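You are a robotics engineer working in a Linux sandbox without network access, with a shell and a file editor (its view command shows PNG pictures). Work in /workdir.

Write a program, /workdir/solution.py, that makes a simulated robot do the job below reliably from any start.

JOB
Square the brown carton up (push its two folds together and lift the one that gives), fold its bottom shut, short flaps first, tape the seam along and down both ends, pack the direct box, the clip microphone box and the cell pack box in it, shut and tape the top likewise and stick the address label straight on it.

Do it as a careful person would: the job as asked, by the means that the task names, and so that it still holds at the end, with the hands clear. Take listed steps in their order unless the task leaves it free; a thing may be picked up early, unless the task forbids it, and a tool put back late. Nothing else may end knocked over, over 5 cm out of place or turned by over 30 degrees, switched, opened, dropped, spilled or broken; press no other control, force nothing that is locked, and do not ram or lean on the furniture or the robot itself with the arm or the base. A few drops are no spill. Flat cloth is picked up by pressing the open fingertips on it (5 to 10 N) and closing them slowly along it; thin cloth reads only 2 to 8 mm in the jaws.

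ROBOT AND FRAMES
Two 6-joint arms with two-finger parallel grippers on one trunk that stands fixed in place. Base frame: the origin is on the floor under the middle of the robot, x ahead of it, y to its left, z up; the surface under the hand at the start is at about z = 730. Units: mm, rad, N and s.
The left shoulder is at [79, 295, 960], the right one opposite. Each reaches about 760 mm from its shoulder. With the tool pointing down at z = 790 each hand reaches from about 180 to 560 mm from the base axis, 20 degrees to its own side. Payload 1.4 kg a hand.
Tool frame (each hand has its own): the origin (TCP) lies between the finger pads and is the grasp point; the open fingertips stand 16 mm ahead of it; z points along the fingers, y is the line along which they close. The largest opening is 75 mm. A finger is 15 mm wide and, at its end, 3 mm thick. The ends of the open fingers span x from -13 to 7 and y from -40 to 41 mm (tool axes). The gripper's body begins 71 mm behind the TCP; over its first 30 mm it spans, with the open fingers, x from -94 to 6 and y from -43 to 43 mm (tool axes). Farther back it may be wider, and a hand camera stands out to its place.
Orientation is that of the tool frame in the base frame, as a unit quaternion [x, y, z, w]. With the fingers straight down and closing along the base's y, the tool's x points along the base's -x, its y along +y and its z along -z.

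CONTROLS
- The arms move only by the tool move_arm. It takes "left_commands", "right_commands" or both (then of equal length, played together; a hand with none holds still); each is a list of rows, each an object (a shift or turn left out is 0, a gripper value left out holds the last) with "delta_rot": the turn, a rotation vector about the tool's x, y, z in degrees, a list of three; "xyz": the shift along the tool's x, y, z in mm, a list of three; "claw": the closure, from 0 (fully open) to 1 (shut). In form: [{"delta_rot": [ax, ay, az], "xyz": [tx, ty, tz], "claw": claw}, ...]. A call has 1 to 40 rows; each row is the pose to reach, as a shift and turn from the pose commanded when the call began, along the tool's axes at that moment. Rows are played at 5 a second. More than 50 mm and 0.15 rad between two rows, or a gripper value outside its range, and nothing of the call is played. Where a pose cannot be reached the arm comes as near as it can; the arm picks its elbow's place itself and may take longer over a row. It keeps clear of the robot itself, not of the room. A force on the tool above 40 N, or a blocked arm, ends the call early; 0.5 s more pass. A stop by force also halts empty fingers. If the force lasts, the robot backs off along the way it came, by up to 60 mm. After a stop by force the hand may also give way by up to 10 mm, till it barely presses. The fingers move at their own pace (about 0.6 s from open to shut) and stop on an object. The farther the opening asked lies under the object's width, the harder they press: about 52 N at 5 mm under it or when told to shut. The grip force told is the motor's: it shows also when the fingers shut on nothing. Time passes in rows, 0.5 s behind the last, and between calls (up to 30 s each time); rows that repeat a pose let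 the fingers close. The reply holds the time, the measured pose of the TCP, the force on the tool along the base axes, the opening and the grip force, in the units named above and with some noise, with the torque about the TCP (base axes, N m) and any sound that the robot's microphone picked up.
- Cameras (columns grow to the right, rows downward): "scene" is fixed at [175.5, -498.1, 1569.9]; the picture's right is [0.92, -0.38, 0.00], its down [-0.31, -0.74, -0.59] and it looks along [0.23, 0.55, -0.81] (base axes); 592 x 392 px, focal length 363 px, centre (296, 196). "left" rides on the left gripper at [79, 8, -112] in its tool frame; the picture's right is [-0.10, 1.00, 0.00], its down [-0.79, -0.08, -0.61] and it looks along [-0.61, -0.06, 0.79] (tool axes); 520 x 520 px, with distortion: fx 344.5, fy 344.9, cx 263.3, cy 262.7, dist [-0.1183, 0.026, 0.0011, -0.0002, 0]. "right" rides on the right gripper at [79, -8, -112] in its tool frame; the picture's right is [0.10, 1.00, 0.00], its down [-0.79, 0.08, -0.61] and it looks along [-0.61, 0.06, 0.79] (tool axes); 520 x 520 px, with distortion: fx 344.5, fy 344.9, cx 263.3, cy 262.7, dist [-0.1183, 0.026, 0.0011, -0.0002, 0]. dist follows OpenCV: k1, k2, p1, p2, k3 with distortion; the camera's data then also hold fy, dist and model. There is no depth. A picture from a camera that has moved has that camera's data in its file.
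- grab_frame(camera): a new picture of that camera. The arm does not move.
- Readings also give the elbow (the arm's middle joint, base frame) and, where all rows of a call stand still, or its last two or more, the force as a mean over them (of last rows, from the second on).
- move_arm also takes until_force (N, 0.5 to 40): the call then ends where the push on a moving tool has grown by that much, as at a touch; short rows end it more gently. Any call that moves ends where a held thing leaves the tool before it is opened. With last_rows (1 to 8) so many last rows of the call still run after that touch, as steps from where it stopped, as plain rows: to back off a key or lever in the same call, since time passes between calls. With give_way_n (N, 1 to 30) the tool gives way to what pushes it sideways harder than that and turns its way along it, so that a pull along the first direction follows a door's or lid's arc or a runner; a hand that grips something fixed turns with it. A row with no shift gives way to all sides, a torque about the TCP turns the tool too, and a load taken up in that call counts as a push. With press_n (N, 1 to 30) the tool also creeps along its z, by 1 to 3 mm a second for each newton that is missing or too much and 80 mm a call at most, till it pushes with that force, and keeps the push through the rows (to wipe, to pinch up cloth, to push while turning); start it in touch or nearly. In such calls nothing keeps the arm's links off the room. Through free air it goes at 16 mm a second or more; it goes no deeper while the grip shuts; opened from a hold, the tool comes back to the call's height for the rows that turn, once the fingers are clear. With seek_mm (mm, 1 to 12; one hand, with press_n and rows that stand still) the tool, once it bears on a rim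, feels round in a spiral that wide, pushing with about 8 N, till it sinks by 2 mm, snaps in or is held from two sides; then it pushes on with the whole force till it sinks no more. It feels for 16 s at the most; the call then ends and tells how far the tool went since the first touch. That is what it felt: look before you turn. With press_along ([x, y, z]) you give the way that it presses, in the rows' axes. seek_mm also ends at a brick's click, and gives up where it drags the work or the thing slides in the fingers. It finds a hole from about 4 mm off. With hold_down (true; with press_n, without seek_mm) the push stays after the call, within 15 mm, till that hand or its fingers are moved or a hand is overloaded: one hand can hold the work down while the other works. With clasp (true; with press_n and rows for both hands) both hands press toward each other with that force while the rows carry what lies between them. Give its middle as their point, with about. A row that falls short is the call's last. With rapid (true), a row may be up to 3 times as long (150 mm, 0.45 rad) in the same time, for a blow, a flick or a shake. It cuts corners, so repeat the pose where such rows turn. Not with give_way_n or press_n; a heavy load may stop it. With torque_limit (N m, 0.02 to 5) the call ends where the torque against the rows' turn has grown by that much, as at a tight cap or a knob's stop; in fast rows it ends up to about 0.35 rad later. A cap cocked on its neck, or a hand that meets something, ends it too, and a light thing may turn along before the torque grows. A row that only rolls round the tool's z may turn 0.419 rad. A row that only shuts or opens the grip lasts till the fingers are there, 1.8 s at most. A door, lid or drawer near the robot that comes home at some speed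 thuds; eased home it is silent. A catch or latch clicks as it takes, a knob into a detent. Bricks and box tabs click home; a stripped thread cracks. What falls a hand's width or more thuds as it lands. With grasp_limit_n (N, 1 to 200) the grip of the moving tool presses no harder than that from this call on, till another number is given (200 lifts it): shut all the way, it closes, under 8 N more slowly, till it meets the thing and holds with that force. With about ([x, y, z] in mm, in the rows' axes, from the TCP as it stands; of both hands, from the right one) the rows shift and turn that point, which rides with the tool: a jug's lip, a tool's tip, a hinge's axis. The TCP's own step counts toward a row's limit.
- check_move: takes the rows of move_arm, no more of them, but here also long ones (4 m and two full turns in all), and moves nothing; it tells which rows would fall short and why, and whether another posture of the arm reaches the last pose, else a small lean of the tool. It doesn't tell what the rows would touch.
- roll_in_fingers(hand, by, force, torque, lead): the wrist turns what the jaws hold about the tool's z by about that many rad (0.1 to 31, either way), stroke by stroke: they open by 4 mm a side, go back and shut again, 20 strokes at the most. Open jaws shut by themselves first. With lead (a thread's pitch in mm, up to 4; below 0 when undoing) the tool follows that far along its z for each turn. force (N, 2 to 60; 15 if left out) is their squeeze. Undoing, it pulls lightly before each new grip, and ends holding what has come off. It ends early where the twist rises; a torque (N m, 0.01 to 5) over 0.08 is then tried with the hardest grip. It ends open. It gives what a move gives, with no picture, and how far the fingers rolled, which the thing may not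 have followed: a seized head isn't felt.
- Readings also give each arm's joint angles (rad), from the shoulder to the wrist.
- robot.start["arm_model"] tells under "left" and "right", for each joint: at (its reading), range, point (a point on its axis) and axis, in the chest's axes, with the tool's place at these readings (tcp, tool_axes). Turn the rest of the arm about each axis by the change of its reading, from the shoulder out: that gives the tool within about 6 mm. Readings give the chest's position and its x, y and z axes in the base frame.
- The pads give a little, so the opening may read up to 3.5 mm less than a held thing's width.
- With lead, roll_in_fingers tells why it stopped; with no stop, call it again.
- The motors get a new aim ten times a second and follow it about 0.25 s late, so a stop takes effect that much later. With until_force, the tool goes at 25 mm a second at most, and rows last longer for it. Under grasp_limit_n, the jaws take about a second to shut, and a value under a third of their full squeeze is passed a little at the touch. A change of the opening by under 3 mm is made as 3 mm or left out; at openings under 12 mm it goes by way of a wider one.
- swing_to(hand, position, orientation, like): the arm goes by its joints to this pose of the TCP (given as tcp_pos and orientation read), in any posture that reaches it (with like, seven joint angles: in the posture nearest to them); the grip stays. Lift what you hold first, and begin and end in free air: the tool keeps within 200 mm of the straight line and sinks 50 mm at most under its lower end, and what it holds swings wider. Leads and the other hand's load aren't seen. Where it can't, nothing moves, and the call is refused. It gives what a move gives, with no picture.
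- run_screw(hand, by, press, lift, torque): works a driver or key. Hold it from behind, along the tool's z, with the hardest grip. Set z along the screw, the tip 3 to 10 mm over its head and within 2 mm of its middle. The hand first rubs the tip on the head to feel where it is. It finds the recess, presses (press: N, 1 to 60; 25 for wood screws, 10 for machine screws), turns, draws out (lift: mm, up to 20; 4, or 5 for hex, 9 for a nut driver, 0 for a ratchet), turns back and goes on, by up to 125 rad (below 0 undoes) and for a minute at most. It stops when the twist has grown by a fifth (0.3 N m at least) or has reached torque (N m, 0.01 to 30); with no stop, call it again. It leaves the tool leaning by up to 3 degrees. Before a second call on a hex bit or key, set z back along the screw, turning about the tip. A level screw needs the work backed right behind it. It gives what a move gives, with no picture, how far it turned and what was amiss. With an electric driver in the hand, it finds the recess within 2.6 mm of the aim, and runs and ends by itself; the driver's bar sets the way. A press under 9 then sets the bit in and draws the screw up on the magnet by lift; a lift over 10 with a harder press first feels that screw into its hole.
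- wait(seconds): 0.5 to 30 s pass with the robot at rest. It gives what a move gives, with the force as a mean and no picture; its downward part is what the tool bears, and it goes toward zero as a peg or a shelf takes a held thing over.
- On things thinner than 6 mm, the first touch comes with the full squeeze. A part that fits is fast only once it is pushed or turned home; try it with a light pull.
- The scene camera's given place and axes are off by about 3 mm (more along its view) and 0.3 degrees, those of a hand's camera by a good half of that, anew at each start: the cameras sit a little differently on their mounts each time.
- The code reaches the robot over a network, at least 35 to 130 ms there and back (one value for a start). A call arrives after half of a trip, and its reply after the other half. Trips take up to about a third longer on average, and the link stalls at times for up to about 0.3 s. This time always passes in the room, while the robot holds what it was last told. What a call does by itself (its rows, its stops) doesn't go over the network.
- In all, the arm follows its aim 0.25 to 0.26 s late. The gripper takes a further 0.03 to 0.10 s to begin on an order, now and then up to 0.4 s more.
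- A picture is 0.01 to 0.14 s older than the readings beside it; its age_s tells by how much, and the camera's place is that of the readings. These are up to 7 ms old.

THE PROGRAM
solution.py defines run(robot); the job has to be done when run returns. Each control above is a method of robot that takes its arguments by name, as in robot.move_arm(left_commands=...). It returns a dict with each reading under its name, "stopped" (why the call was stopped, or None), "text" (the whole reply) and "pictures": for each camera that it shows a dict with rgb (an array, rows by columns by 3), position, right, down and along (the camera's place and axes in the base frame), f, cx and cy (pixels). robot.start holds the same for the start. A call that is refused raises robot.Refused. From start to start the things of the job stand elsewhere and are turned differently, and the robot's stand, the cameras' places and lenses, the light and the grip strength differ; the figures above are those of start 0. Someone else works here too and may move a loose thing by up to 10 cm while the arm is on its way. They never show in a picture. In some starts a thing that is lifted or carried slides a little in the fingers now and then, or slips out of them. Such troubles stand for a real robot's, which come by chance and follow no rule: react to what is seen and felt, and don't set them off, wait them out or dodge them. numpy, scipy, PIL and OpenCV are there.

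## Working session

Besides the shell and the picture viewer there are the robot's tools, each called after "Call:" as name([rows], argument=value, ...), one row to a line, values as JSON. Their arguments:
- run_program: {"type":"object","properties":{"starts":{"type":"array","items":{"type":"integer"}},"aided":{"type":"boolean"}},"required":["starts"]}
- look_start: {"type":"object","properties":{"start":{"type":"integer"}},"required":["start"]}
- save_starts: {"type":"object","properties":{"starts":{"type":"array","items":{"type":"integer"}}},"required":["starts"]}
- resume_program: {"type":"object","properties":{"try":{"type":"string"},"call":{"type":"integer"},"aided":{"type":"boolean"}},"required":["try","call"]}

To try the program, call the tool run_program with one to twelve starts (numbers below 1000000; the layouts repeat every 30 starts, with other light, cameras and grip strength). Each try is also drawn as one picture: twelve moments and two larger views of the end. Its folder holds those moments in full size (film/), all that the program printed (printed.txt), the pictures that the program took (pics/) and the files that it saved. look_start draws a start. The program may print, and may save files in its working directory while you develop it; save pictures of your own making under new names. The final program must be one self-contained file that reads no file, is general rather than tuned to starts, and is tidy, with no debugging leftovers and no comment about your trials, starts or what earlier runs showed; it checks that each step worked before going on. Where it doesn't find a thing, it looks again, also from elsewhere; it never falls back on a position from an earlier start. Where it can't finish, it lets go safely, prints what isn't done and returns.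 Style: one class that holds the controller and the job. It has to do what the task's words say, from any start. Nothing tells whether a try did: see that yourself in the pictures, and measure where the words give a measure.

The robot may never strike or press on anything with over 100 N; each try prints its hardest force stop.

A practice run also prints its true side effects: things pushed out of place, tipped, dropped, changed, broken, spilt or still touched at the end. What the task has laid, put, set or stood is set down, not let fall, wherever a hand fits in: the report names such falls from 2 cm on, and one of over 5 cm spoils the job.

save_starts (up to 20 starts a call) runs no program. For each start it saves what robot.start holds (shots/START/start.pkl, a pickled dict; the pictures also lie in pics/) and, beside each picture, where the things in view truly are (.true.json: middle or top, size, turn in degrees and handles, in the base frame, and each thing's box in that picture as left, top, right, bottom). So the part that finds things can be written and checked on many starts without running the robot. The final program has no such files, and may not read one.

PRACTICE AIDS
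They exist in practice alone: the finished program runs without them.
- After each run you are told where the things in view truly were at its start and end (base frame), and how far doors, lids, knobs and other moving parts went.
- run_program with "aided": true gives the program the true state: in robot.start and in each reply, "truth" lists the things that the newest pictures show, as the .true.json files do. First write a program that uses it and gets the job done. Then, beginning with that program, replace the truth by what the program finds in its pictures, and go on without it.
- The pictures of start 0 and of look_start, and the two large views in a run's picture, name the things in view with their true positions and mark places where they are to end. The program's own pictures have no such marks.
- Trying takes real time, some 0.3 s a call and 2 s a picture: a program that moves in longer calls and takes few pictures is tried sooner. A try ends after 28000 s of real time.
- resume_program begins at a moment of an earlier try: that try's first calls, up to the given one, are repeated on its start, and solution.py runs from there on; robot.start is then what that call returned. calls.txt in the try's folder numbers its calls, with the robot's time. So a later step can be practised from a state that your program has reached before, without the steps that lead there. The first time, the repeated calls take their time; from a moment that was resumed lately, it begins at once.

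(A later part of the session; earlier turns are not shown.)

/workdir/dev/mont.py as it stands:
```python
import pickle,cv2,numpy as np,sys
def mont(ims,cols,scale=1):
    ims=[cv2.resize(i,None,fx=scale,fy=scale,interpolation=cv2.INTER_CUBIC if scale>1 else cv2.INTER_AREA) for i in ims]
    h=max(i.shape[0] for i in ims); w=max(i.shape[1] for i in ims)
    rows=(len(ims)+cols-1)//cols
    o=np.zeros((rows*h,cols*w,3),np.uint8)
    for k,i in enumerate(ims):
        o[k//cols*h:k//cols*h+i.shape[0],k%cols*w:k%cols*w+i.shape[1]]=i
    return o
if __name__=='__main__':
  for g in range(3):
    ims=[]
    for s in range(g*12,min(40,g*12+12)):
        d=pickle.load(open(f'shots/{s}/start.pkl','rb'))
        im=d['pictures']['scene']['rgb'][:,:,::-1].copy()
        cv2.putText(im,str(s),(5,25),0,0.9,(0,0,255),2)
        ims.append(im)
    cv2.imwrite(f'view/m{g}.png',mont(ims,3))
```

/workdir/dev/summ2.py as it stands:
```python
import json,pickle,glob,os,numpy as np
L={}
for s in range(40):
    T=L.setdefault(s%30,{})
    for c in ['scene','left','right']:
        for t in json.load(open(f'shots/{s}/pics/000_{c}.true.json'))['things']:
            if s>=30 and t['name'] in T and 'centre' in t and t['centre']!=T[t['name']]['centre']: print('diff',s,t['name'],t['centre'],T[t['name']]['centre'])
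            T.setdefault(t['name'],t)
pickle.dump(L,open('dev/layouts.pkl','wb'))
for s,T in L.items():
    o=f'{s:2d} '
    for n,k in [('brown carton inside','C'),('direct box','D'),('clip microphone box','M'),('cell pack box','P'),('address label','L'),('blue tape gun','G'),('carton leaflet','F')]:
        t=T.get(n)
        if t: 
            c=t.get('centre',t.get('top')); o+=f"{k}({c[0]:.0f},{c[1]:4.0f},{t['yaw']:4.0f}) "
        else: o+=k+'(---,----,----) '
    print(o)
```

```bash
cd /workdir; for e in 30 31 33 34 35 37 38; do echo "#### e$e"; cat dev/e$e.py; done; python3 dev/summ2.py
```

```text
#### e30
def run(robot):
    d=Dev(robot); c,Y=stand(d); yaw=np.degrees(np.arctan2(Y[1,0],Y[0,0])); F=10
    def S(p,pit,F,out=0,yaw=0):
        o={}
        for h in SIDE:
            n=rz(yaw)@A(0,-SIDE[h],0); o[h]=push(h,strad(h,p,pit,45,104+out-.35*F,yaw),(p-n*104,n*F+A(0,0,.05*F)))
        return o
    p0=c+Y@A(-44,0,0); p1=A(455,-100,0)
    d.jgo(**S(p0+A(-6,0,100),62,0,18,yaw),claw={'left':0,'right':0}); d.go(**S(p0+A(-4,0,0),62,0,15,yaw)); d.go(**S(p0,62,0,3,yaw),step=10); d.snap('s',('scene','left','right')); d.go(**S(p0,62,F,0,yaw),step=6,hold=1); d.snap('a')
    L=[]
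    for a in np.linspace(0,90,13):
        t=np.radians(a); p=p0+(p1-p0)*a/90; p[2]=730+121*np.cos(t)+118*np.sin(t)+10*min(1,(95-a)/25)
        L.append(S(p,62-a*.8,F,0,yaw*(1-a/90)))
    for k in(0,4,8):
        d.path(**{h:[l[h] for l in L[k:k+5]] for h in SIDE},step=12,hold=1); d.snap(f'f{k}')
        if abs(carton(d)[1][2,2])>.97: return
    p[2]=730+118; d.go(**S(p,-10,F),step=5,hold=1); d.snap('g'); d.go(**S(p,-10,0,0),step=6); d.go(**S(p+A(0,0,10),0,0,25),step=10); d.go(**S(p+A(0,0,70),10,0,40)); d.snap('b',hands=())
#### e31
def run(robot):
    d=Dev(robot); d.jgo(left=HOME['left'],right=(A(380,-300,980),DOWN)); d.pic('scene'); c,Q,_=carton(d)
    def E(a,c): return c+ry(a)@A(-121,0,72)
    piv=c+A(55,0,-74)
    def C(a): return piv-ry(a)@A(55,0,-74)
    e0=E(0,c); g=20
    d.jgo(right=(A(330,-240,950),DOWN),claw={'right':.4})
    d.jgo(right=fork(e0,58,g,-35,5))
    d.go(right=fork(e0,58,g,28,5),step=10,hold=1); d.snap('a',('scene','right'),['right'])
    d.path(right=[fork(E(a,C(a)),58,g,28,np.interp(a,(0,10),(5,18))) for a in(0,4,10,17,24,32)],step=12,hold=1); d.snap('b',('scene','right'),['right'])
    d.play({'right':[lerp(d.cmd['right'],fork(E(32,C(32)),58,g,28,0),k/5) for k in range(1,6)]},{'right':list(np.linspace(.5,1,5))},grasp_limit_n=15); d.grip('right',1,3); d.snap('c',('scene','right'),['right'])
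    c1=A(410,-60,851); L=[]
    for t in np.linspace(0,1,8):
        a=32+58*t; cc=C(32)+(c1-C(32))*min(1,t*1.5); cc[2]=C(a)[2]+10*min(1,4*t)
        L.append(fork(E(a,cc),90-a,g,28))
    d.path(right=L[:4],hold=1); d.snap('d',hands=['right'])
    d.path(right=L[4:],hold=1); d.snap('e',hands=['right'])
    c1[2]=785
    d.go(right=fork(E(90,c1),0,g,28),step=4,hold=1); d.snap('f',hands=['right'])
    d.grip('right',.6,3); p,R=d.cmd['right']; d.go(right=(p+A(0,0,60),ry(-15)@R)); d.jgo(right=(A(330,-340,990),DOWN)); d.snap('g',hands=['right'])
    tg=A(610,104,805)
    for k,R in enumerate((rz(-20)@ry(-30)@DOWN,rz(-45)@ry(-55)@DOWN)):
        d.jgo(left=look('left',tg,230,R,(0,-.35)),claw={'left':0}); d.snap(f'l{k}',('left',),())
    print(d.truth['address label'],d.truth['label feeder'])
#### e33
def put(d,name,c,az,off,th=0,lean=0):
    w=DIM[name][1]; G=lambda u,l=lean:grasp(c,az,name,off,th,u,l)
    p,R=G(0,0); hi=(A(p[0],p[1],955),rx(-th-8)@R); d.jgo(left=(A(380,250,955),hi[1])); d.go(left=hi,hold=1); d.go(left=G(95,lean/2))
    d.go(left=G(12),step=15,hold=2); d.show(name[:2]+'1',['left']); d.go(left=G(1),step=5,hold=2)
    d.grip('left',1-(w+8)/75,3); d.snap(name[:2]+'2',('scene',),['left']); print(d.truth[name]['centre'],d.truth[name]['yaw']); return G
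def up(d):
    p,R=d.cmd['left']; d.go(left=(A(p[0],p[1],870),R)); d.go(left=(A(p[0],p[1],945),rx(-10)@rz(-90)@DOWN)); d.jgo(left=(A(380,250,945),rx(-10)@rz(-90)@DOWN))
def run(robot):
    d=Dev(robot); d.pic('scene'); d.pic('left'); d.jgo(left=(A(330,300,980),DOWN)); d.pic('scene'); d.pic('left'); d.jgo(left=(A(480,300,980),ry(-15)@DOWN)); d.pic('left'); d.pic('scene'); print({k:(v['centre'],v['yaw']) for k,v in d.truth.items() if 'box' in k})
    n='clip microphone box'; pick(d,n,45,0,141); park(d,n,A(330,330,730),100,45)
    n='cell pack box'; pick(d,n,0,-10); park(d,n,A(400,400,730),180,0)
    slide(d,A(415,35,0),0); c,Y=stand(d)
    def O(h,a,F=0,r=55,gap=0,up=0):
        s=SIDE[h]; t=np.radians(a); al=A(0,s*np.sin(t),np.cos(t)); n=A(0,s*np.cos(t),-np.sin(t))
        p=c+Y@(A(0,s*102,47+up)+al*r-n*(2+gap)); R=Y@ry(-10)@rx(-s*np.interp(a,(0,70),(8,45)))@DOWN
        return push(h,tip(p,R,(-1.5,-s*25,16)),(p,Y@n*F))
    d.jgo(**{h:O(h,0,0,55,22,45) for h in SIDE},claw={h:1/3 for h in SIDE}); d.go(**{h:O(h,0,0,55,22) for h in SIDE}); d.go(**{h:O(h,0,0,55,2) for h in SIDE},step=8)
    d.path(**{h:[O(h,a,min(4,1+a/5)) for a in np.linspace(5,75,8)] for h in SIDE},step=10,hold=3); d.snap('o')
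    d.path(**{h:[O(h,a) for a in np.linspace(65,25,5)] for h in SIDE},step=15); d.go(**{h:O(h,25,0,100,10,20) for h in SIDE})
    d.jgo(right=(A(330,-340,990),DOWN),left=(A(380,250,955),rz(-60)@DOWN)); c,Y=stand(d); d.snap('s',hands=()); az=90+yawof(Y); f=A(c[0],c[1],738)
    n='direct box'; pick(d,n,28); G=put(d,n,f+Y@A(-7,-28,0),az,28)
    def N(x,z,lean): return tip(f+Y@A(x,-14,z),Y@ry(lean)@rx(-3)@rz(-90)@DOWN,(-1.5,0,16))
    d.go(left=G(30)); d.grip('left',1,2); d.go(left=N(28,52,-10)); d.go(left=N(28,25,-10),step=10); d.go(left=N(-17,25,6),step=10,hold=1); d.snap('n',('scene',),['left']); print(d.truth[n]['centre'],d.truth[n]['yaw'])
    d.go(left=N(0,50,0)); up(d)
    c,Y=stand(d); az=90+yawof(Y); f=A(c[0],c[1],738)
    n='clip microphone box'; pick(d,n,30); G=put(d,n,f+Y@A(20,-30,0),az,30,0,-8); d.go(left=G(40)); up(d)
    c,Y=stand(d); az=90+yawof(Y); f=A(c[0],c[1],738)
    n='cell pack box'; pick(d,n,-8,5); G=put(d,n,f+Y@A(0,63,0),az,-8,5); up(d)
    d.jgo(left=HOME['left']); d.snap('e')
    for n in DIM: print(d.truth[n]['centre'],d.truth[n]['yaw'],d.truth[n].get('tilt'))
    slide(d,A(445,-110,0),6); d.snap('f')
#### e34
def put(d,name,c,az,off,th=0,lean=0):
    w=DIM[name][1]; G=lambda u,l=lean:grasp(c,az,name,off,th,u,l)
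    p,R=G(0,0); hi=(A(p[0],p[1],955),rx(-th-12)@R); d.jgo(left=(A(380,250,955),hi[1])); d.go(left=hi,hold=1); d.go(left=G(95,lean/2))
    d.go(left=G(14),step=15,hold=2); d.go(left=G(6),step=5,hold=1)
    d.grip('left',1-(w+6)/75,3); d.snap(name[:2]+'2',('scene',),['left']); print(d.truth[name]['centre'],d.truth[name]['yaw']); return G
def up(d):
    p,R=d.cmd['left']; d.go(left=(A(p[0],p[1],870),R)); d.go(left=(A(p[0],p[1],945),rx(-10)@rz(-90)@DOWN)); d.jgo(left=(A(380,250,945),rx(-10)@rz(-90)@DOWN))
_pick=pick
def pick(d,n,*a):
    for k in range(3):
        _pick(d,n,*a)
        if d.last['left_width']>20 and not d.last['stopped']: return
        d.grip('left',0,2); d.rel('left',A(0,0,60)); d.pic('left')
def run(robot):
    d=Dev(robot); d.jgo(left=(A(380,300,960),DOWN)); d.pic('left'); slide(d,A(405,55,0),0,z=800); d.jgo(right=(A(330,-340,990),DOWN),left=(A(380,300,960),DOWN))
    d.truth['cell pack box']=dict(centre=[399,420,748],yaw=135); d.truth['clip microphone box']=dict(centre=[330,330,748],yaw=100)
    c,Y=stand(d); az=90+yawof(Y); f=A(c[0],c[1],738)
    n='clip microphone box'; pick(d,n,36); G=put(d,n,f+Y@A(18,-37,0),az,36,0,-8); d.go(left=G(40)); up(d)
    c,Y=stand(d); az=90+yawof(Y); f=A(c[0],c[1],738)
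    n='cell pack box'; pick(d,n,-12,0); G=put(d,n,f+Y@A(16,60,0),az,-12,0,-9); up(d)
    d.jgo(left=HOME['left']); d.snap('e')
    for n in DIM: print(d.truth[n]['centre'],d.truth[n]['yaw'],d.truth[n].get('tilt'))
    c,Y=stand(d)
    def S(h,a,F=0,r=56,out=0):
        s=SIDE[h]; t=np.radians(a); al=A(0,-s*np.sin(t),np.cos(t)); n=A(0,s*np.cos(t),np.sin(t))
        p=c+Y@(A(0,s*102,47)+al*r+n*(2+out)); R=Y@side(h,np.interp(a,(0,90,135,160),(52,45,36,25)))
        return push(h,tip(p,R,(np.interp(a,(35,60),(-9,6)),0,16)),(p,-Y@n*F))
    d.jgo(**{h:S(h,0,0,130,75) for h in SIDE},claw={h:1 for h in SIDE}); d.go(**{h:S(h,0,0,35,65) for h in SIDE}); d.go(**{h:S(h,0,2,40,15) for h in SIDE},step=10); d.go(**{h:S(h,0,2) for h in SIDE},step=10,hold=1); d.snap('a')
    d.path(**{h:[S(h,b,min(5,2+b/4)) for b in np.linspace(0,145,20)[1:]] for h in SIDE},step=10,hold=2); d.snap('b')
    for k,w in enumerate((0,20,30)):
        if k: d.path(**{h:[S(h,b,5) for b in np.linspace(70,145,7)] for h in SIDE},step=10,hold=2); d.wait(w)
        d.path(**{h:[S(h,b,0) for b in np.linspace(145,55,7)[1:]] for h in SIDE},step=20); d.snap(f'g{k}',hands=())
    d.go(**{h:(d.cmd[h][0]+A(0,SIDE[h]*50,65),d.cmd[h][1]) for h in SIDE})
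    slide(d,A(445,-110,0),6,z=800); d.snap('f')
#### e35
def run(robot):
    d=Dev(robot); d.jgo(left=(A(460,60,960),side('left',52,8)),right=(A(400,-220,960),side('right',52,8)),claw={'left':1,'right':1}); c,Y=stand(d)
    def Lg(h,a,F=0,r=56,out=0,up=0):
        s=SIDE[h]; t=np.radians(a); al=A(-s*np.sin(t),0,np.cos(t)); n=A(s*np.cos(t),0,np.sin(t))
        p=c+Y@(A(s*72,s*4,51+up)+al*r+n*(2+out+5*np.cos(t))); R=Y@side(h,52,8)
        return push(h,tip(p,R,(6*np.sin(t),0,16)),(p,-Y@n*F))
    d.go(**{h:Lg(h,0,0,56,28,50) for h in SIDE}); d.go(**{h:Lg(h,0,0,56,18) for h in SIDE}); d.go(**{h:Lg(h,0,0,56,2) for h in SIDE},step=8,hold=1)
    d.path(**{h:[Lg(h,b,min(6,1+b/4)) for b in np.linspace(0,95,14)[1:]] for h in SIDE},step=10,hold=2); d.snap('a'); d.wait(15)
    d.go(**{h:tip(c+Y@A(SIDE[h]*28,SIDE[h]*15,110),side(h,52,8)) for h in SIDE},step=10)
    d.go(**{h:tip(c+Y@A(0,SIDE[h]*110,125),side(h,52,8)) for h in SIDE}); d.snap('b',hands=())
    d.jgo(right=(A(400,-400,950),DOWN)); d.pic('right'); c2=A(429,-411,759); y2=60
    W=lambda P,cc,y:push('right',P,(A(cc[0],cc[1],759)+rz(y)@A(25,0,0),A(0,0,3.5)))
    d.jgo(right=lying(c2,y2,G2,70),claw={'right':.1}); d.go(right=lying(c2,y2,G2,-3),step=15,hold=1); d.grip('right',1,3,grasp_limit_n=200); d.go(right=W(lying(c2,y2,G2,120),c2,y2),step=15); d.pic('right','g_r')
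    c,Y=stand(d)
    def H(a,F=0,r=52,up=0):
        t=np.radians(a); p=c+Y@A(0,80,51+r*np.cos(t)+2*np.sin(t)+up); w=2*(72-r*np.sin(t))
        return push('left',tip(p,Y@side('left',45,0),(6,0,16)),(p,A(0,0,-F))),1-w/75
    d.go(left=H(48,0,52,25)[0],claw={'left':H(48)[1]})
    S=[H(a,np.interp(a,(45,90),(0,10))) for a in np.linspace(45,90,10)]
    d.play({'left':[s[0] for s in S]+[S[-1][0]]*2},{'left':[s[1] for s in S]+[S[-1][1]]*2}); d.snap('c')
    psi=90+yawof(Y); t=Tape(d); t.top[2]=836
    d.jgo(right=gun(c+Y@A(0,-230,60),gunR(psi,70))); d.go(right=gun(c+Y@A(0,-140,4),gunR(psi,80)),hold=2); d.snap('d',('scene','right')); gshow(d)
    t.to(-122,-50,80); t.to(-116,-50,80,5); t.to(-116,-25,80,5); t.to(-116,-2,80,5,tag='e')
    t.to(-116,-2,80,1); t.to(-116,8,80); t.to(-106,20,80); t.to(-86,18,76,n=2)
    t.to(-86,12,75,1,-2); t.to(-84,12,75,1,-5); t.to(-80,12,73,1,-7)
    for y in(-60,-40): t.to(y,12,70,1,-7)
    d.rel('left',A(0,15,50),step=8)
    d.rel('left',A(0,100,30)); R=rz(-55)@ry(-45)@rz(45)@DOWN; d.jgo(left=(A(380,380,1100),rz(0)@ry(-55)@DOWN))
    for y in(-10,20,50,75,88): t.to(y,12,np.interp(y,(-40,75),(70,3)),1,-7,tag='f')
    p=t.top+t.Y@A(10,-45,0)
    d.jgo(left=tip(p+A(60,120,240),rz(-25)@ry(-55)@rz(45)@DOWN),claw={'left':1})
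    d.jgo(left=tip(p+A(10,0,60),R)); d.go(left=tip(p+A(0,0,8),R)); d.go(left=push('left',tip(p+A(0,0,2),R),(p,A(0,0,-12))),step=5,hold=1); d.snap('g',('scene','left'),hands=['left'])
    t.to(94,13,3,1); t.to(108,14,3,1); t.to(119,6,3); t.to(120,-12,3); t.to(116,-12,3,-2); t.to(116,-14,3,-5,tag='h')
    for z in(-25,-40,-55): t.to(116,z,3,-5,tag='i')
    t.to(119,-55,3,tag='j')
    d.go(left=tip(p+A(10,0,60),R)); d.jgo(left=tip(p+A(60,120,240),rz(-25)@ry(-55)@rz(45)@DOWN)); d.jgo(left=(A(330,420,1130),rz(15)@ry(-55)@DOWN))
    for y in(126,145,170,195,220): t.to(y,-55,np.interp(y,(120,170),(10,45)),tag=f'l{y}')
    d.rel('right',A(0,0,120)); d.jgo(right=gun(A(440,20,960),gunR(90,45))); d.jgo(right=gun(A(440,-330,950),gunR(90,60))); d.snap('m',hands=())
    d.jgo(right=W(lying(c2,y2,G2,120),c2,y2)); d.go(right=W(lying(c2,y2,G2,10),c2,y2),step=15); d.go(right=lying(c2,y2,G2,-3),step=5,hold=1); d.grip('right',.1,3); d.go(right=lying(c2,y2,G2,120)); d.jgo(right=(A(300,-400,980),DOWN))
    d.jgo(left=look('left',t.c+A(0,104,30),240,side('left',25,15)),claw={'left':0}); d.snap('n',('left','scene'),hands=())
#### e37
def run(robot):
    d=Dev(robot); d.jgo(left=(A(400,200,950),ry(-30)@DOWN)); c,Y=stand(d)
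    R=rz(90)@rx(-72)@DOWN; e=A(576,104,805); P=lambda dep,up=0:tip(e+A(dep,0,up),R,(-1.5,0,16))
    L=lambda n:(d.snap(n,('left','scene'),['left']),print({k:d.truth['address label'].get(k) for k in('centre','size','yaw','tilt','foot_top_z')}))
    d.jgo(left=P(-30,90),claw={'left':.65}); d.go(left=P(-15),hold=2); L('a'); d.go(left=P(13),step=6,hold=2); d.grip('left',1,3,grasp_limit_n=200); L('b')
    d.go(left=P(13,15),step=5,hold=1); L('c'); d.go(left=P(10,45),step=5,hold=1); L('d'); d.go(left=P(-10,100),step=10,hold=1); L('e')
    top=c+A(0,0,53)+Y@A(-36,0,0); R2=Y@rx(-60)@DOWN
    Q=lambda y,z:tip(top+Y@A(0,y,z),R2,(-1.5,0,16))
    d.jgo(left=Q(30,100),hold=2); L('f')
    for z in(60,40,25,12): d.go(left=Q(31,z),step=5,hold=1); L(f'g{z}')
#### e38
def run(robot):
    d=Dev(robot); c,Y=stand(d); top=c+A(0,0,53)+Y@A(-36,0,0); R2=Y@rx(-60)@DOWN
    L=lambda n:(d.snap(n,('left','scene'),['left','right']),print({k:d.truth['address label'].get(k) for k in('centre','size','yaw','tilt','foot_top_z')}))
    Q=lambda y,z:tip(top+Y@A(0,y,z),R2,(-1.5,0,16))
    def Pr(x,y,z,F=0): p=top+Y@A(x,y,z); return push('right',tip(p,Y@ry(-10)@rx(30)@DOWN,(-1.5,0,16)),(p,A(0,0,-F)))
    d.jgo(right=Pr(0,-60,90),claw={'right':1}); d.go(right=Pr(0,-25,12)); d.go(right=Pr(0,-25,0,5),step=4,hold=2); L('a')
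    d.go(left=Q(31,14),claw={'left':.86},hold=3); L('b')
    d.go(left=Q(42,14),step=4,hold=1); L('c'); d.go(left=Q(70,20),step=6,hold=1); L('d'); d.go(left=Q(90,60),step=10,hold=1); L('e')
    d.go(right=Pr(0,-25,25),step=10); L('f')
    for y in(0,20,38):
        d.go(right=Pr(0,y,20)); d.go(right=Pr(0,y,0,5),step=5,hold=2); d.go(right=Pr(0,y,20),step=10); L(f'g{y}')
    d.go(right=Pr(0,-80,90)); d.jgo(left=look('left',top+A(0,20,0),150,Y@rx(-65)@DOWN),claw={'left':0}); L('h')
diff 36 address label [604.0, 238.0, 805.0] [605.0, 238.0, 805.0]
diff 36 brown carton front top flap [506.0, 30.0, 732.0] [506.0, 29.0, 732.0]
diff 36 blue tape gun [441.0, -444.0, 759.0] [440.0, -444.0, 759.0]
diff 36 address label [604.0, 238.0, 805.0] [605.0, 238.0, 805.0]
diff 36 brown carton front top flap [506.0, 30.0, 732.0] [506.0, 29.0, 732.0]
diff 36 blue tape gun [441.0, -444.0, 759.0] [440.0, -444.0, 759.0]
diff 36 address label [604.0, 238.0, 805.0] [605.0, 238.0, 805.0]
diff 36 brown carton front top flap [506.0, 30.0, 732.0] [506.0, 29.0, 732.0]
diff 36 blue tape gun [441.0, -444.0, 759.0] [440.0, -444.0, 759.0]
 0 C(375,-103, -88) D(346, 303, -24) M(342, 172, -60) P(452,  90,  -5) L(499, 265, -63) G(---,----,----) F(---,----,----) 
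 1 C(422,-151,   0) D(501,  58, -10) M(306, 127,-127) P(489, 185,-161) L(644, 152,-113) G(462,-462,  31) F(765,-215, -89) 
 2 C(414,-232,  63) D(496, 145,-172) M(360, 142,  49) P(607,-166, 123) L(635,  45,-108) G(485,-507,  11) F(783,-374, -95) 
 3 C(493,-136, -90) D(518, 104, -93) M(439, 157,-106) P(594,  23,-115) L(721,  54, -90) G(562,-522,  10) F(---,----,----) 
 4 C(346,-190, -61) D(538,  72, 164) M(357, 216, 148) P(626,-163,  32) L(643, 101,-101) G(513,-507,   8) F(795,-261, -91) 
 5 C(412,-170, -96) D(407, 251,-124) M(346,  73, -77) P(552, 100, 179) L(651,  95, -86) G(---,----,----) F(775,-253, -93) 
 6 C(401, -49, -53) D(404, 174, -96) M(318, 242, -81) P(501, 210,-101) L(605, 238, -76) G(440,-444,  10) F(---,----,----) 
 7 C(342,-168, -87) D(480, 199,-158) M(392,  61, 113) P(582,-133,  24) L(646,  71,-106) G(517,-458,   5) F(---,----,----) 
 8 C(443,-136, -90) D(565,  63,-118) M(341, 125, -95) P(547, 190,   5) L(671,  54, -90) G(512,-522,  10) F(---,----,----) 
 9 C(433, -74, -93) D(541, 152,  86) M(397, 203, -22) P(650, -13, 153) L(699, 186,-102) G(486,-404,   9) F(---,----,----) 
10 C(413,-284, -19) D(379, -25,  11) M(342, 203, -67) P(592, -77, -14) L(647,  62,-100) G(---,----,----) F(---,----,----) 
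11 C(361, -87,-107) D(397, 335,-143) M(402, 199,-168) P(548,  88, -44) L(661, 177, -79) G(---,----,----) F(---,----,----) 
12 C(286,-177, -83) D(403, 186, 135) M(284,  18,  63) P(593, -21,  50) L(514, 127,-106) G(403,-539,  -4) F(737,-307, -92) 
13 C(455,-220, -96) D(438, -60,-179) M(414,  84,  46) P(601,  45,  -2) L(721, -46, -90) G(---,----,----) F(---,----,----) 
14 C(350, -98, -36) D(387, 261,  39) M(261, 229, -52) P(443, 138, -87) L(562, 114, -75) G(408,-405,   0) F(---,----,----) 
15 C(473,-162, -77) D(584,  73,-145) M(397, 187,  59) P(550, 212,-114) L(696, 101, -87) G(---,----,----) F(---,----,----) 
16 C(393, -86, -90) D(439, 210, 133) M(405,  83,  -1) P(526,  56,-176) L(621, 104, -90) G(462,-472,  10) F(---,----,----) 
17 C(392,-284,  -6) D(473,  82,  82) M(375,  55,  99) P(451, -54,  -3) L(571,  57, -86) G(494,-592,  29) F(---,----,----) 
18 C(392,-220, -76) D(402,  -9, 173) M(413, 102, 113) P(528,  62, 106) L(671,  33,-111) G(---,----,----) F(---,----,----) 
19 C(427,-179, -74) D(503,  94, 171) M(401,  42,  97) P(650,  32,-141) L(745,  45, -94) G(---,----,----) F(---,----,----) 
20 C(447,-112, -89) D(400, 166, 100) M(364,  53,  -9) P(493,  96, -14) L(608, 120, -73) G(484,-485,  34) F(---,----,----) 
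21 C(462,-232, -65) D(486,  46, 158) M(503, 144, 165) P(702,  64,   6) L(666, -70, -93) G(---,----,----) F(---,----,----) 
22 C(517,-229,-106) D(651,  64,  40) M(478,   1,  48) P(713, -89, -90) L(770,  62,-115) G(---,----,----) F(---,----,----) 
23 C(272,-251, -61) D(405,  66,-151) M(378, -36,-171) P(556, -94,   5) L(539,  66,-123) G(---,----,----) F(---,----,----) 
24 C(444,-314,-106) D(474,  73,-100) M(369,-133,-138) P(483, -44,-140) L(683, -33,-101) G(---,----,----) F(---,----,----) 
25 C(393,-186, -90) D(419, 144,-176) M(376,   4,  80) P(495,  60, -84) L(621,   4, -90) G(---,----,----) F(---,----,----) 
26 C(499, -74,-150) D(537, 230, 113) M(434, 133,  83) P(343,  98, 126) L(621, 104, -90) G(462,-472,  10) F(---,----,----) 
27 C(404,-106,-104) D(542,  82,  -2) M(369, 103,-163) P(496, 206,-123) L(673, 110, -94) G(---,----,----) F(---,----,----) 
28 C(393, -36, -90) D(417, 293, 174) M(318, 138,  94) P(456, 139,  41) L(621, 154, -90) G(462,-422,  10) F(---,----,----) 
29 C(486,-177,-114) D(431,  33, 121) M(359, 146,  18) P(484, 197,-159) L(715,  49, -62) G(---,----,----) F(---,----,----) 
```

```bash
cd /workdir; ls runs | tail -8; cut -c1-230 runs/034_start16/log.txt | tail -22; echo; cut -c1-200 runs/040_start16/log.txt | head -14; cat dev/l.sh dev/vv.py; cat dev/o6.py
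```

```text
064_start16
065_start16
066_start16
067_start16
068_start0
068_start12
068_start2
068_start22
pop z0 727.1 729.2 dy-7.5 h 2.7 8.3>8.1 | F2 a2.0 r-2 l-0 | F7 a2.0 r-1 l-0 | F10 a2.7 r-0 l-1 | F15 a6.5 r3 l-5
a3 n=29 t=37.7 | l p=[439  16 743] e=[ -4  30 -18] er=8.6 F=[ 0 14  4] w=0.0 | r p=[ 435 -291  822] e=[  3 -34 -21] er=11.5 F=[ -1 -14   3] w=61.0
    Bbf=0 Btf=0 Bw=155 Fbf=0 Ftf=0 lbf=0 ltf=0 lw=25 rbf=-0 rtf=-0 rw=25 C[ 437 -151  764.] U[0.02 1   0  ] H[ 1   -0.02  0  ]
a7 n=32 t=39.8 | l p=[439  18 742] e=[-1 14 -7] er=4.0 F=[2 7 2] w=0.0 | r p=[ 436 -256  870] e=[  1 -15  -7] er=5.1 F=[ 2 -7  4] w=60.6
    Bbf=0 Btf=0 Bw=129 Ftf=0 lbf=0 ltf=0 lw=51 rbf=-0 rtf=-0 rw=51 C[ 437 -132  788.] U[0.02 1   0.01] H[ 1   -0.02 -0  ]
a14 n=35 t=43.5 | l p=[439  19 742] e=[ 1  6 -2] er=1.1 F=[-1  3  1] w=0.0 | r p=[ 438 -161  903] e=[ 0 -3 -2] er=1.3 F=[-0 -1  1] w=60.3
    Bbf=0 Btf=0 Bw=86 Ftf=0 lbf=0 ltf=0 lw=94 rbf=-0 rtf=-0 rw=94 C[438 -85 805.] U[0.02 1   0.01] H[ 1   -0.02 -0.01]
a n=41 t=49.5 | r p=[ 438 -154  901] e=[0 1 4] er=0.5 F=[ 2 -0  4] w=60.2
    Bbf=0 Btf=0 Bw=84 Fbf=0 Ftf=0 ltf=0 lw=96 rbf=-0 rtf=-0 rw=96 C[438 -82 803.] U[0.01 1   0  ] H[ 1   -0.01  0  ]
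p135 n=43 t=53.7 | r p=[437 -60 854] e=[-2 -4  3] er=0.8 F=[-3 -3  5] w=60.3
    Bbf=0 Btf=0 Bw=45 Fbf=0 Ftf=0 lbf=0 lw=135 rbf=-0 rtf=-0 rw=135 C[439 -38 783.] U[ 0.01  1   -0  ] H[ 1   -0.01  0  ]
q135 n=45 t=59.1 | r p=[ 436 -199  898] e=[-2  3  4] er=1.1 F=[-2 -0  3] w=60.2
    Bbf=0 Btf=0 Bw=102 Fbf=0 Ftf=0 lbf=0 lw=78 rbf=-0 rtf=-0 rw=78 C[ 438 -102  802.] U[0.01 1   0  ] H[ 1   -0.01 -0  ]
p150 n=47 t=64.8 | r p=[433 -57 841] e=[ -6 -23  19] er=5.7 F=[ 1 -9 36] w=60.6
    Bbf=0 Btf=0 Bw=45 Fbf=0 Ftf=0 lbf=0 lw=135 rbf=-0 rtf=-0 rw=135 C[439 -38 783.] U[ 0.01  1   -0  ] H[ 1   -0.01  0  ]
q150 n=49 t=70.2 | r p=[ 436 -161  902] e=[-2  4  3] er=1.3 F=[2 1 5] w=60.1
    Bbf=0 Btf=0 Bw=86 Fbf=0 Ftf=0 lbf=0 lw=94 rbf=-0 rtf=-0 rw=94 C[438 -83 803.] U[ 0.01  1   -0  ] H[ 1   -0.01  0  ]
r n=52 t=72.1 | l p=[251 400 999] e=[ 1 -0 -1] er=0.2 F=[-0 -1 -1] w=0.0 | r p=[ 439 -241  922] e=[ 1  1 -1] er=0.3 F=[-4  0 -0] w=60.3
    Bbf=0 Btf=0 Bw=91 Fbf=0 Ftf=0 lw=89 rbf=-0 rtf=-0 rw=89 C[438 -89 804.] U[0.01 1   0  ] H[ 1   -0.01 -0  ]
r2 n=54 t=92.7 | l p=[251 400 999] e=[ 1 -0 -1] er=0.2 F=[-0 -0 -0] w=0.0 | r p=[ 439 -241  922] e=[ 1  0 -1] er=0.3 F=[-1  0  0] w=60.3
    Bbf=0 Btf=0 Bw=91 Fbf=0 Ftf=0 lw=89 rbf=-0 rtf=-0 rw=89 C[438 -89 804.] U[0.01 1   0  ] H[ 1   -0.01 -0  ]

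a n=4 t=101.0 | r p=[329 -85 874] e=[-1 -0  0] er=0.2 F=[-0  0  3] w=45.4
    Bbf=1 Btf=0 Bw=91 Fbf=1 lbf=0 ltf=0 lw=89 rbf=-0 rtf=-0 rw=89 C[439 -87 804.] U[0.01 1   0  ] H[ 1   -0.01  0  ]
b n=7 t=105.5 | r p=[450 -84 991] e=[-0  0  0] er=0.2 F=[-2 -1 -2] w=45.4
    Bbf=0 Btf=0 Bw=92 Fbf=1 Ftf=0 lbf=0 ltf=0 lw=88 rbf=-0 C[497 -88 855.] U[ 0.04  1   -0  ] H[ 0.86 -0.04 -0.51]
c n=11 t=109.3 | r p=[441 -84 974] e=[-0  0 -1] er=0.4 F=[-0 -0 -0] w=2.9
    Bbf=-0 Btf=0 Bw=94 Fbf=1 Ftf=1 lbf=0 ltf=0 lw=86 rbf=-0 C[491 -88 857.] U[ 0.03  1   -0.02] H[ 0.85 -0.03 -0.52]
d n=14 t=111.6 | r p=[ 459  -99 1011] e=[-1 -1 -1] er=0.5 F=[-2 -2 -4] w=2.9
    Bbf=-0 Btf=0 Bw=94 Fbf=1 lbf=0 ltf=0 lw=86 rbf=-0 rtf=-0 rw=86 C[ 454 -102  884.] U[ 0.02  1   -0.03] H[ 0.56 -0.04 -0.83]
e n=16 t=114.0 | r p=[ 526 -100  975] e=[14  5  4] er=4.1 F=[-5 -3 -1] w=3.1
    Bbf=1 Btf=1 Bw=94 Fbf=1 lbf=0 ltf=0 lw=86 rbf=-0 rtf=-0 rw=86 C[ 445 -107  854.] U[ 0    1   -0.03] H[-0   -0.03 -1  ]
f n=18 t=115.5 | r p=[ 513 -106  960] e=[ 1  0 -1] er=0.4 F=[3 2 1] w=2.9
    Bbf=1 Btf=1 Bw=94 Fbf=1 lbf=0 ltf=0 lw=86 rbf=-0 rtf=-0 rw=86 C[ 439 -109  854.] U[ 0.01  1   -0.03] H[ 0   -0.03 -1  ]
g n=22 t=121.6 | r p=[ 330 -339  989] e=[ 0  1 -1] er=0.2 F=[2 1 1] w=30.0
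    Bbf=0 Bw=94 Fbf=1 Ftf=1 lbf=0 lw=86 rbf=-1 rtf=-0 rw=86 C[ 433 -169  851.] U[ 0.06  1   -0  ] H[-0 -0 -1.]
#!/bin/bash
R=$(ls -d /workdir/runs/* | tail -1); ln -sfn $R /workdir/last; echo $R; cat $R/log.txt | cut -c1-${1:-260}; tail -5 $R/printed.txt
#!/usr/bin/env python3
# vv.py run cols scale n n n... : montage of saved views
import sys,glob,pickle,cv2,numpy as np
sys.path.insert(0,'/workdir/dev')
from mont import mont
def load(R,n):
    r=pickle.load(open(f'{R}/v{n:03d}.pkl','rb')); r['shot']['rgb']=cv2.imdecode(r['shot']['rgb'],1); return r
def show(ims,cols,W=1500,H=1150):
    h=max(i.shape[0] for _,i in ims); o=[]
    for n,im in ims:
        k=h/im.shape[0]; im=np.ascontiguousarray(cv2.resize(im,None,fx=k,fy=k)); cv2.putText(im,str(n),(4,24),0,.9,(0,0,255),2); o.append(im)
    M=mont(o,cols); k=min(W/M.shape[1],H/M.shape[0]); cv2.imwrite('/workdir/view/a.png',cv2.resize(M,None,fx=k,fy=k,interpolation=cv2.INTER_AREA if k<1 else cv2.INTER_CUBIC))
if __name__=='__main__':
    R=glob.glob('/workdir/runs/'+sys.argv[1])[0]; N=[int(a) for a in sys.argv[3:]] or range(1,len(glob.glob(R+'/v*.pkl'))+1)
    show([(n,load(R,n)['shot']['rgb'][:,:,::-1]) for n in N],int(sys.argv[2]))
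# station choice on all layouts from saved surveys
from off import *
def setup(R):
    P=packer(R); P.error,P.things,P.table,T=pickle.load(open(R+'/survey.pkl','rb')); P.unseen=[part(P.table.p+P.table.R@vec(780,0,0),(100,1500,900),P.table.R)]
    P.aim={h:P.resting(h) for h in HANDS}; return P
def fmt(c,Y): return f"({c[0]:.0f},{c[1]:.0f},{bearing(Y[:,0]):.0f})"
def one(R):
    P=setup(R); t=time.process_time(); P.choose_stations()
    o=f"{R.split('start')[-1]:>2} {time.process_time()-t:.0f}s flat{fmt(*P.frame())}"
    for k,v in P.stations.items(): o+=f" {k[0]}{fmt(*v)}{P.comfort(k,*v,['gun']):.0f}"
    def carry(place): g=P.things['gun']; nonlocal o; o+=f" gun e{P.grip_ease('right',g,[GUN_CARRY],66)[0]:.0f}"; g.p,g.R=place; o+=fmt(*place)+f"{P.room_for(g,P.reserved(P.stations)):.0f}/{P.grip_ease('right',g,[GUN_CARRY,GUN_WORK],66).min():.0f}"
    def transfer(hand,name,plan): b=P.things[name]; b.p,b.R=plan[3]; nonlocal o; o+=f" {hand[0].upper()}{name[:2]}{fmt(*plan[3])}"
    P.carry_gun=carry; P.transfer=transfer; P.rest=lambda *a:0
    try: P.ready_gun()
    except RuntimeError as e: o+=' '+str(e)
    P.park_boxes(); res=P.reserved(P.stations)
    o+=' ='+' '.join(f"{P.room_for(P.things[n],res):.0f}/{P.readiness(P.things[n]):.0f}" for n in BOXES)+f" {time.process_time()-t:.0f}s"
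    pushes=flat_pushes(); wanted=min(P.comfort('square',*P.stations['square'])-5,10); n=''
    for i in range(20):
        op=None if P.comfort('square',*P.frame())>wanted else P.next_push(pushes)
        if op is None: break
        n+=op[1][0]; P.set_carton(LYING,op[4],rz(op[5]),P.things['carton'].shape)
    return o+f" push {n} {fmt(*P.frame()) if n else ''}{P.comfort('square',*P.frame()):.0f} {time.process_time()-t:.0f}s"
if __name__=='__main__':
    from multiprocessing import Pool
    RR=sorted(glob.glob('/workdir/runs/'+sys.argv[1]),key=lambda r:int(r.split('start')[-1]))
    for o in (map(one,RR) if len(RR)==1 else Pool(2).imap(one,RR)): print(o,flush=True)
```

```bash
cd /workdir; cut -c1-170 runs/064_start16/log.txt | head -60; cut -c1-220 runs/066_start16/log.txt | head -8; tail -3 runs/064_start16/calls.txt | cut -c1-200
```

```text
a n=6 t=749.7 | l p=[466 -90 845] e=[ 15 -11  19] er=5.5 F=[0 3 9] w=0.0 | r p=[ 426 -120  846] e=[ 6  9 12] er=4.0 F=[-1 -2  9] w=0.0
    Bbf=90 Btf=90 Bw=91 Fbf=90 Ftf=90 lbf=90 ltf=90 lw=89 rbf=90 rtf=90 rw=89 C[ 448 -106  782.] U[-0.08  1    0  ] H[0 0 1.]
b n=10 t=768.8
    Bbf=90 Btf=53 Bw=91 Fbf=90 Ftf=53 lbf=90 ltf=88 lw=89 rbf=90 rtf=89 rw=89 C[ 448 -106  782.] U[-0.08  1    0  ] H[0 0 1.]
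c n=21 t=786.1 | l p=[435 -14 846] e=[  9 -13  15] er=5.2 F=[-0  1 13] w=40.6 | r p=[ 422 -456  877] e=[-4 -4 -3] er=2.4 F=[-0 -0 -5] w=21.8
    Bbf=90 Btf=90 Bw=91 Fbf=90 Ftf=90 lbf=90 ltf=90 lw=89 rbf=90 rtf=90 rw=89 C[ 448 -106  782.] U[-0.08  1    0  ] H[0 0 1.]
d n=25 t=793.0 | l p=[434 -14 846] e=[  9 -13  15] er=5.4 F=[-0  1 12] w=40.6 | r p=[ 460 -243  972] e=[ -4   2 -19] er=4.4 F=[ 1  1 -4] w=21.8
    Bbf=90 Btf=90 Bw=91 Fbf=90 Ftf=90 lbf=90 ltf=90 lw=89 rbf=90 rtf=90 rw=89 C[ 448 -106  782.] U[-0.08  1    0  ] H[0 0 1.]
    roller [ 457. -243.  786.] true~ [ 453. -242.  787.] al 79.7
 -122 -50 -> [   1 -119  -50] al80 corr[ 1 -2  0] F[-0 -1 -4]  C[ 448 -106  782] H[0 0] 90 90
   heard rip 795.9
 -116 -50 -> [   2 -112  -51] al80 corr[ 2 -2  1] F[-2 -5 -5] rip C[ 448 -106  782] H[0 0] 90 90
   heard rip 797.5
 -116 -25 -> [   2 -112  -26] al81 corr[ 2 -2  1] F[ 1 -4 -6] rip C[ 448 -106  782] H[0 0] 90 90
   heard rip 798.9
e -116 -2 -> [   8 -106    4] al82 corr[-1 -2 -2] F[ 0 -3 -3] rip C[ 448 -106  782] H[0 0] 90 90
 -116 -2 -> [   4 -112    0] al81 corr[-1 -2 -3] F[ 1 -0 -3]  C[ 448 -106  782] H[0 0] 90 90
 -116 8 -> [  -1 -117    3] al80 corr[ 1 -1 -0] F[-0  0 -5]  C[ 448 -106  782] H[0 0] 90 90
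 -106 20 -> [   2 -105   18] al80 corr[ 1 -2  1] F[ 0 -2 -5]  C[ 448 -106  782] H[0 0] 90 90
 -86 18 -> [  3 -85  18] al76 corr[ 2 -3  2] F[-1 -1 -4]  C[ 448 -106  782] H[0 0] 90 90
 -86 12 -> [  1 -81   9] al76 corr[ 3 -3  2] F[-2 -0 -5]  C[ 448 -106  782] H[0 0] 90 90
   heard rip 807.9
 -84 12 -> [  0 -80   8] al76 corr[ 5 -3  2] F[-1 -2  0] rip C[ 448 -106  782] H[0 0] 90 90
 -80 12 -> [  1 -79   7] al74 corr[ 6 -3  2] F[-2 -1  3]  C[ 448 -106  782] H[0 0] 90 90
   heard rip 810.7
 -60 12 -> [  3 -62   7] al70 corr[ 6 -3  2] F[-1 -2  1] rip C[ 448 -106  782] H[0 0] 90 90
   heard rip 812.1
 -40 12 -> [  3 -43   7] al70 corr[ 6 -3  2] F[ 0 -2  2] rip C[ 448 -106  782] H[0 0] 90 90
   heard rip, rip 821.5
f -10 12 -> [ 5 -9  6] al53 corr[ 5 -3  2] F[-0 -2  1] rip, rip C[ 448 -106  782] H[-0 -0] 90 90
   heard rip 824.5
f 20 12 -> [ 7 24  6] al37 corr[ 2 -3  2] F[ 0 -2  2] rip C[ 448 -106  782] H[-0 -0] 90 90
   heard rip, rip 827.4
f 50 12 -> [ 5 52  6] al20 corr[ 1 -3  2] F[-1 -4  3] rip, rip C[ 448 -106  782] H[0 0] 90 90
   heard rip 829.8
f 75 12 -> [ 5 74  6] al5 corr[-0 -3  2] F[-2 -4  3] rip C[ 448 -106  782] H[-0 -0] 90 90
   heard rip 831.0
f 88 12 -> [ 4 87  6] al5 corr[-1 -3  2] F[-2 -4  3] rip C[ 448 -106  782] H[-0 -0] 90 90
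g n=71 t=840.4 | l p=[ 449 -134  842] e=[ 18 -24  31] er=8.8 F=[-3  6 15] w=0.0
    Bbf=90 Btf=90 Bw=91 Fbf=90 Ftf=90 lbf=90 ltf=90 lw=89 rbf=90 rtf=90 rw=89 C[ 448 -106  782.] U[-0.08  1    0  ] H[0 0 1.]
 94 13 -> [ 6 95 13] al3 corr[-3 -3  1] F[ 0 -1 -5]  C[ 447 -106  782] H[ 0 -0] 90 90
 108 14 -> [  5 110  15] al4 corr[-4 -3  1] F[-1 -3 -3]  C[ 447 -106  782] H[ 0 -0] 90 90
 119 6 -> [  1 118   7] al3 corr[-3 -2  1] F[ 0 -2 -3]  C[ 447 -106  782] H[ 0 -0] 90 90
 120 -12 -> [  1 120 -11] al3 corr[-2 -2  0] F[-1 -3 -3]  C[ 447 -106  782] H[ 0 -0] 90 90
 116 -12 -> [ -1 112 -12] al2 corr[ 1 -2 -0] F[ 1  5 -6]  C[ 447 -106  782] H[ 0 -0] 90 90
   heard rip 847.9
h 116 -14 -> [ -1 110 -11] al2 corr[ 3 -2 -2] F[-1  5 -4] rip C[ 447 -106  782] H[ 0 -0] 90 90
i 116 -25 -> [  4 110 -23] al2 corr[ 2 -2 -3] F[-2  1 -3]  C[ 447 -106  782] H[ 0 -0] 90 90
   heard rip 850.6
i 116 -40 -> [  4 110 -40] al2 corr[ 2 -2 -3] F[-2 -0 -2] rip C[ 447 -106  782] H[ 0 -0] 90 90
   heard rip 851.8
i 116 -55 -> [  3 110 -54] al2 corr[ 2 -2 -4] F[-1  0 -2] rip C[ 447 -106  782] H[ 0 -0] 90 90
j 119 -55 -> [  6 118 -58] al3 corr[ 0 -1 -2] F[-0 -2 -3]  C[ 447 -106  782] H[ 0 -0] 90 90
l126 126 -55 -> [  4 124 -58] al14 corr[ 0 -0 -0] F[-2 -4 -4]  C[ 447 -106  782] H[ 0 -0] 90 90
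l145 145 -55 -> [  3 145 -56] al27 corr[ 0 -0  0] F[ 0  2 -5]  C[ 447 -106  782] H[ 0 -0] 90 90
l170 170 -55 -> [  3 172 -56] al45 corr[ 0 -1  1] F[ 2  1 -5]  C[ 447 -106  782] H[ 0 -0] 90 90
l195 195 -55 -> [  5 198 -55] al46 corr[-1 -3  1] F[-1 -3 -2]  C[ 447 -106  782] H[ 0 -0] 90 90
   heard snap 868.8
l220 220 -55 -> [  4 220 -55] al45 corr[-1 -3  0] F[-1 -6 -3] snap C[ 447 -105  782] H[ 0 -0] 90 90
m n=109 t=874.8
a n=4 t=903.7 | l p=[546 103 809] e=[ 0  1 -1] er=0.3 F=[-1 -0  1] w=25.8
    Btf=90 Bw=91 Ftf=90 ltf=90 lw=89 rtf=90 rw=89 C[ 447 -106  782.] U[-0.08  1    0  ] H[ 0 -0  1.]
{'centre': [621.0, 104.0, 805.0], 'size': [56.0, 90.0, 0.0], 'yaw': -90.0, 'tilt': 0, 'foot_top_z': [804.0, 806.0]}
b n=8 t=907.1 | l p=[575 104 811] e=[2 1 1] er=0.3 F=[-1  0  1] w=0.1
    Btf=90 Bw=91 Ftf=90 ltf=90 lw=89 rtf=90 rw=89 C[ 447 -106  782.] U[-0.08  1    0  ] H[ 0 -0  1.]
{'centre': [622.0, 104.0, 810.0], 'size': [56.0, 90.0, 0.0], 'yaw': -90.0, 'tilt': 0, 'foot_top_z': [805.0, 815.0]}
c n=11 t=908.6 | l p=[575 103 823] e=[ 1  1 -2] er=0.1 F=[ 1  0 -2] w=0.1
    Btf=90 Bw=91 Ftf=90 ltf=90 lw=89 rtf=90 rw=89 C[ 447 -106  782.] U[-0.08  1    0  ] H[ 0 -0  1.]
590 895.0 s move_arm
591 895.1 s grab_frame
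592 895.1 s grab_frame
```

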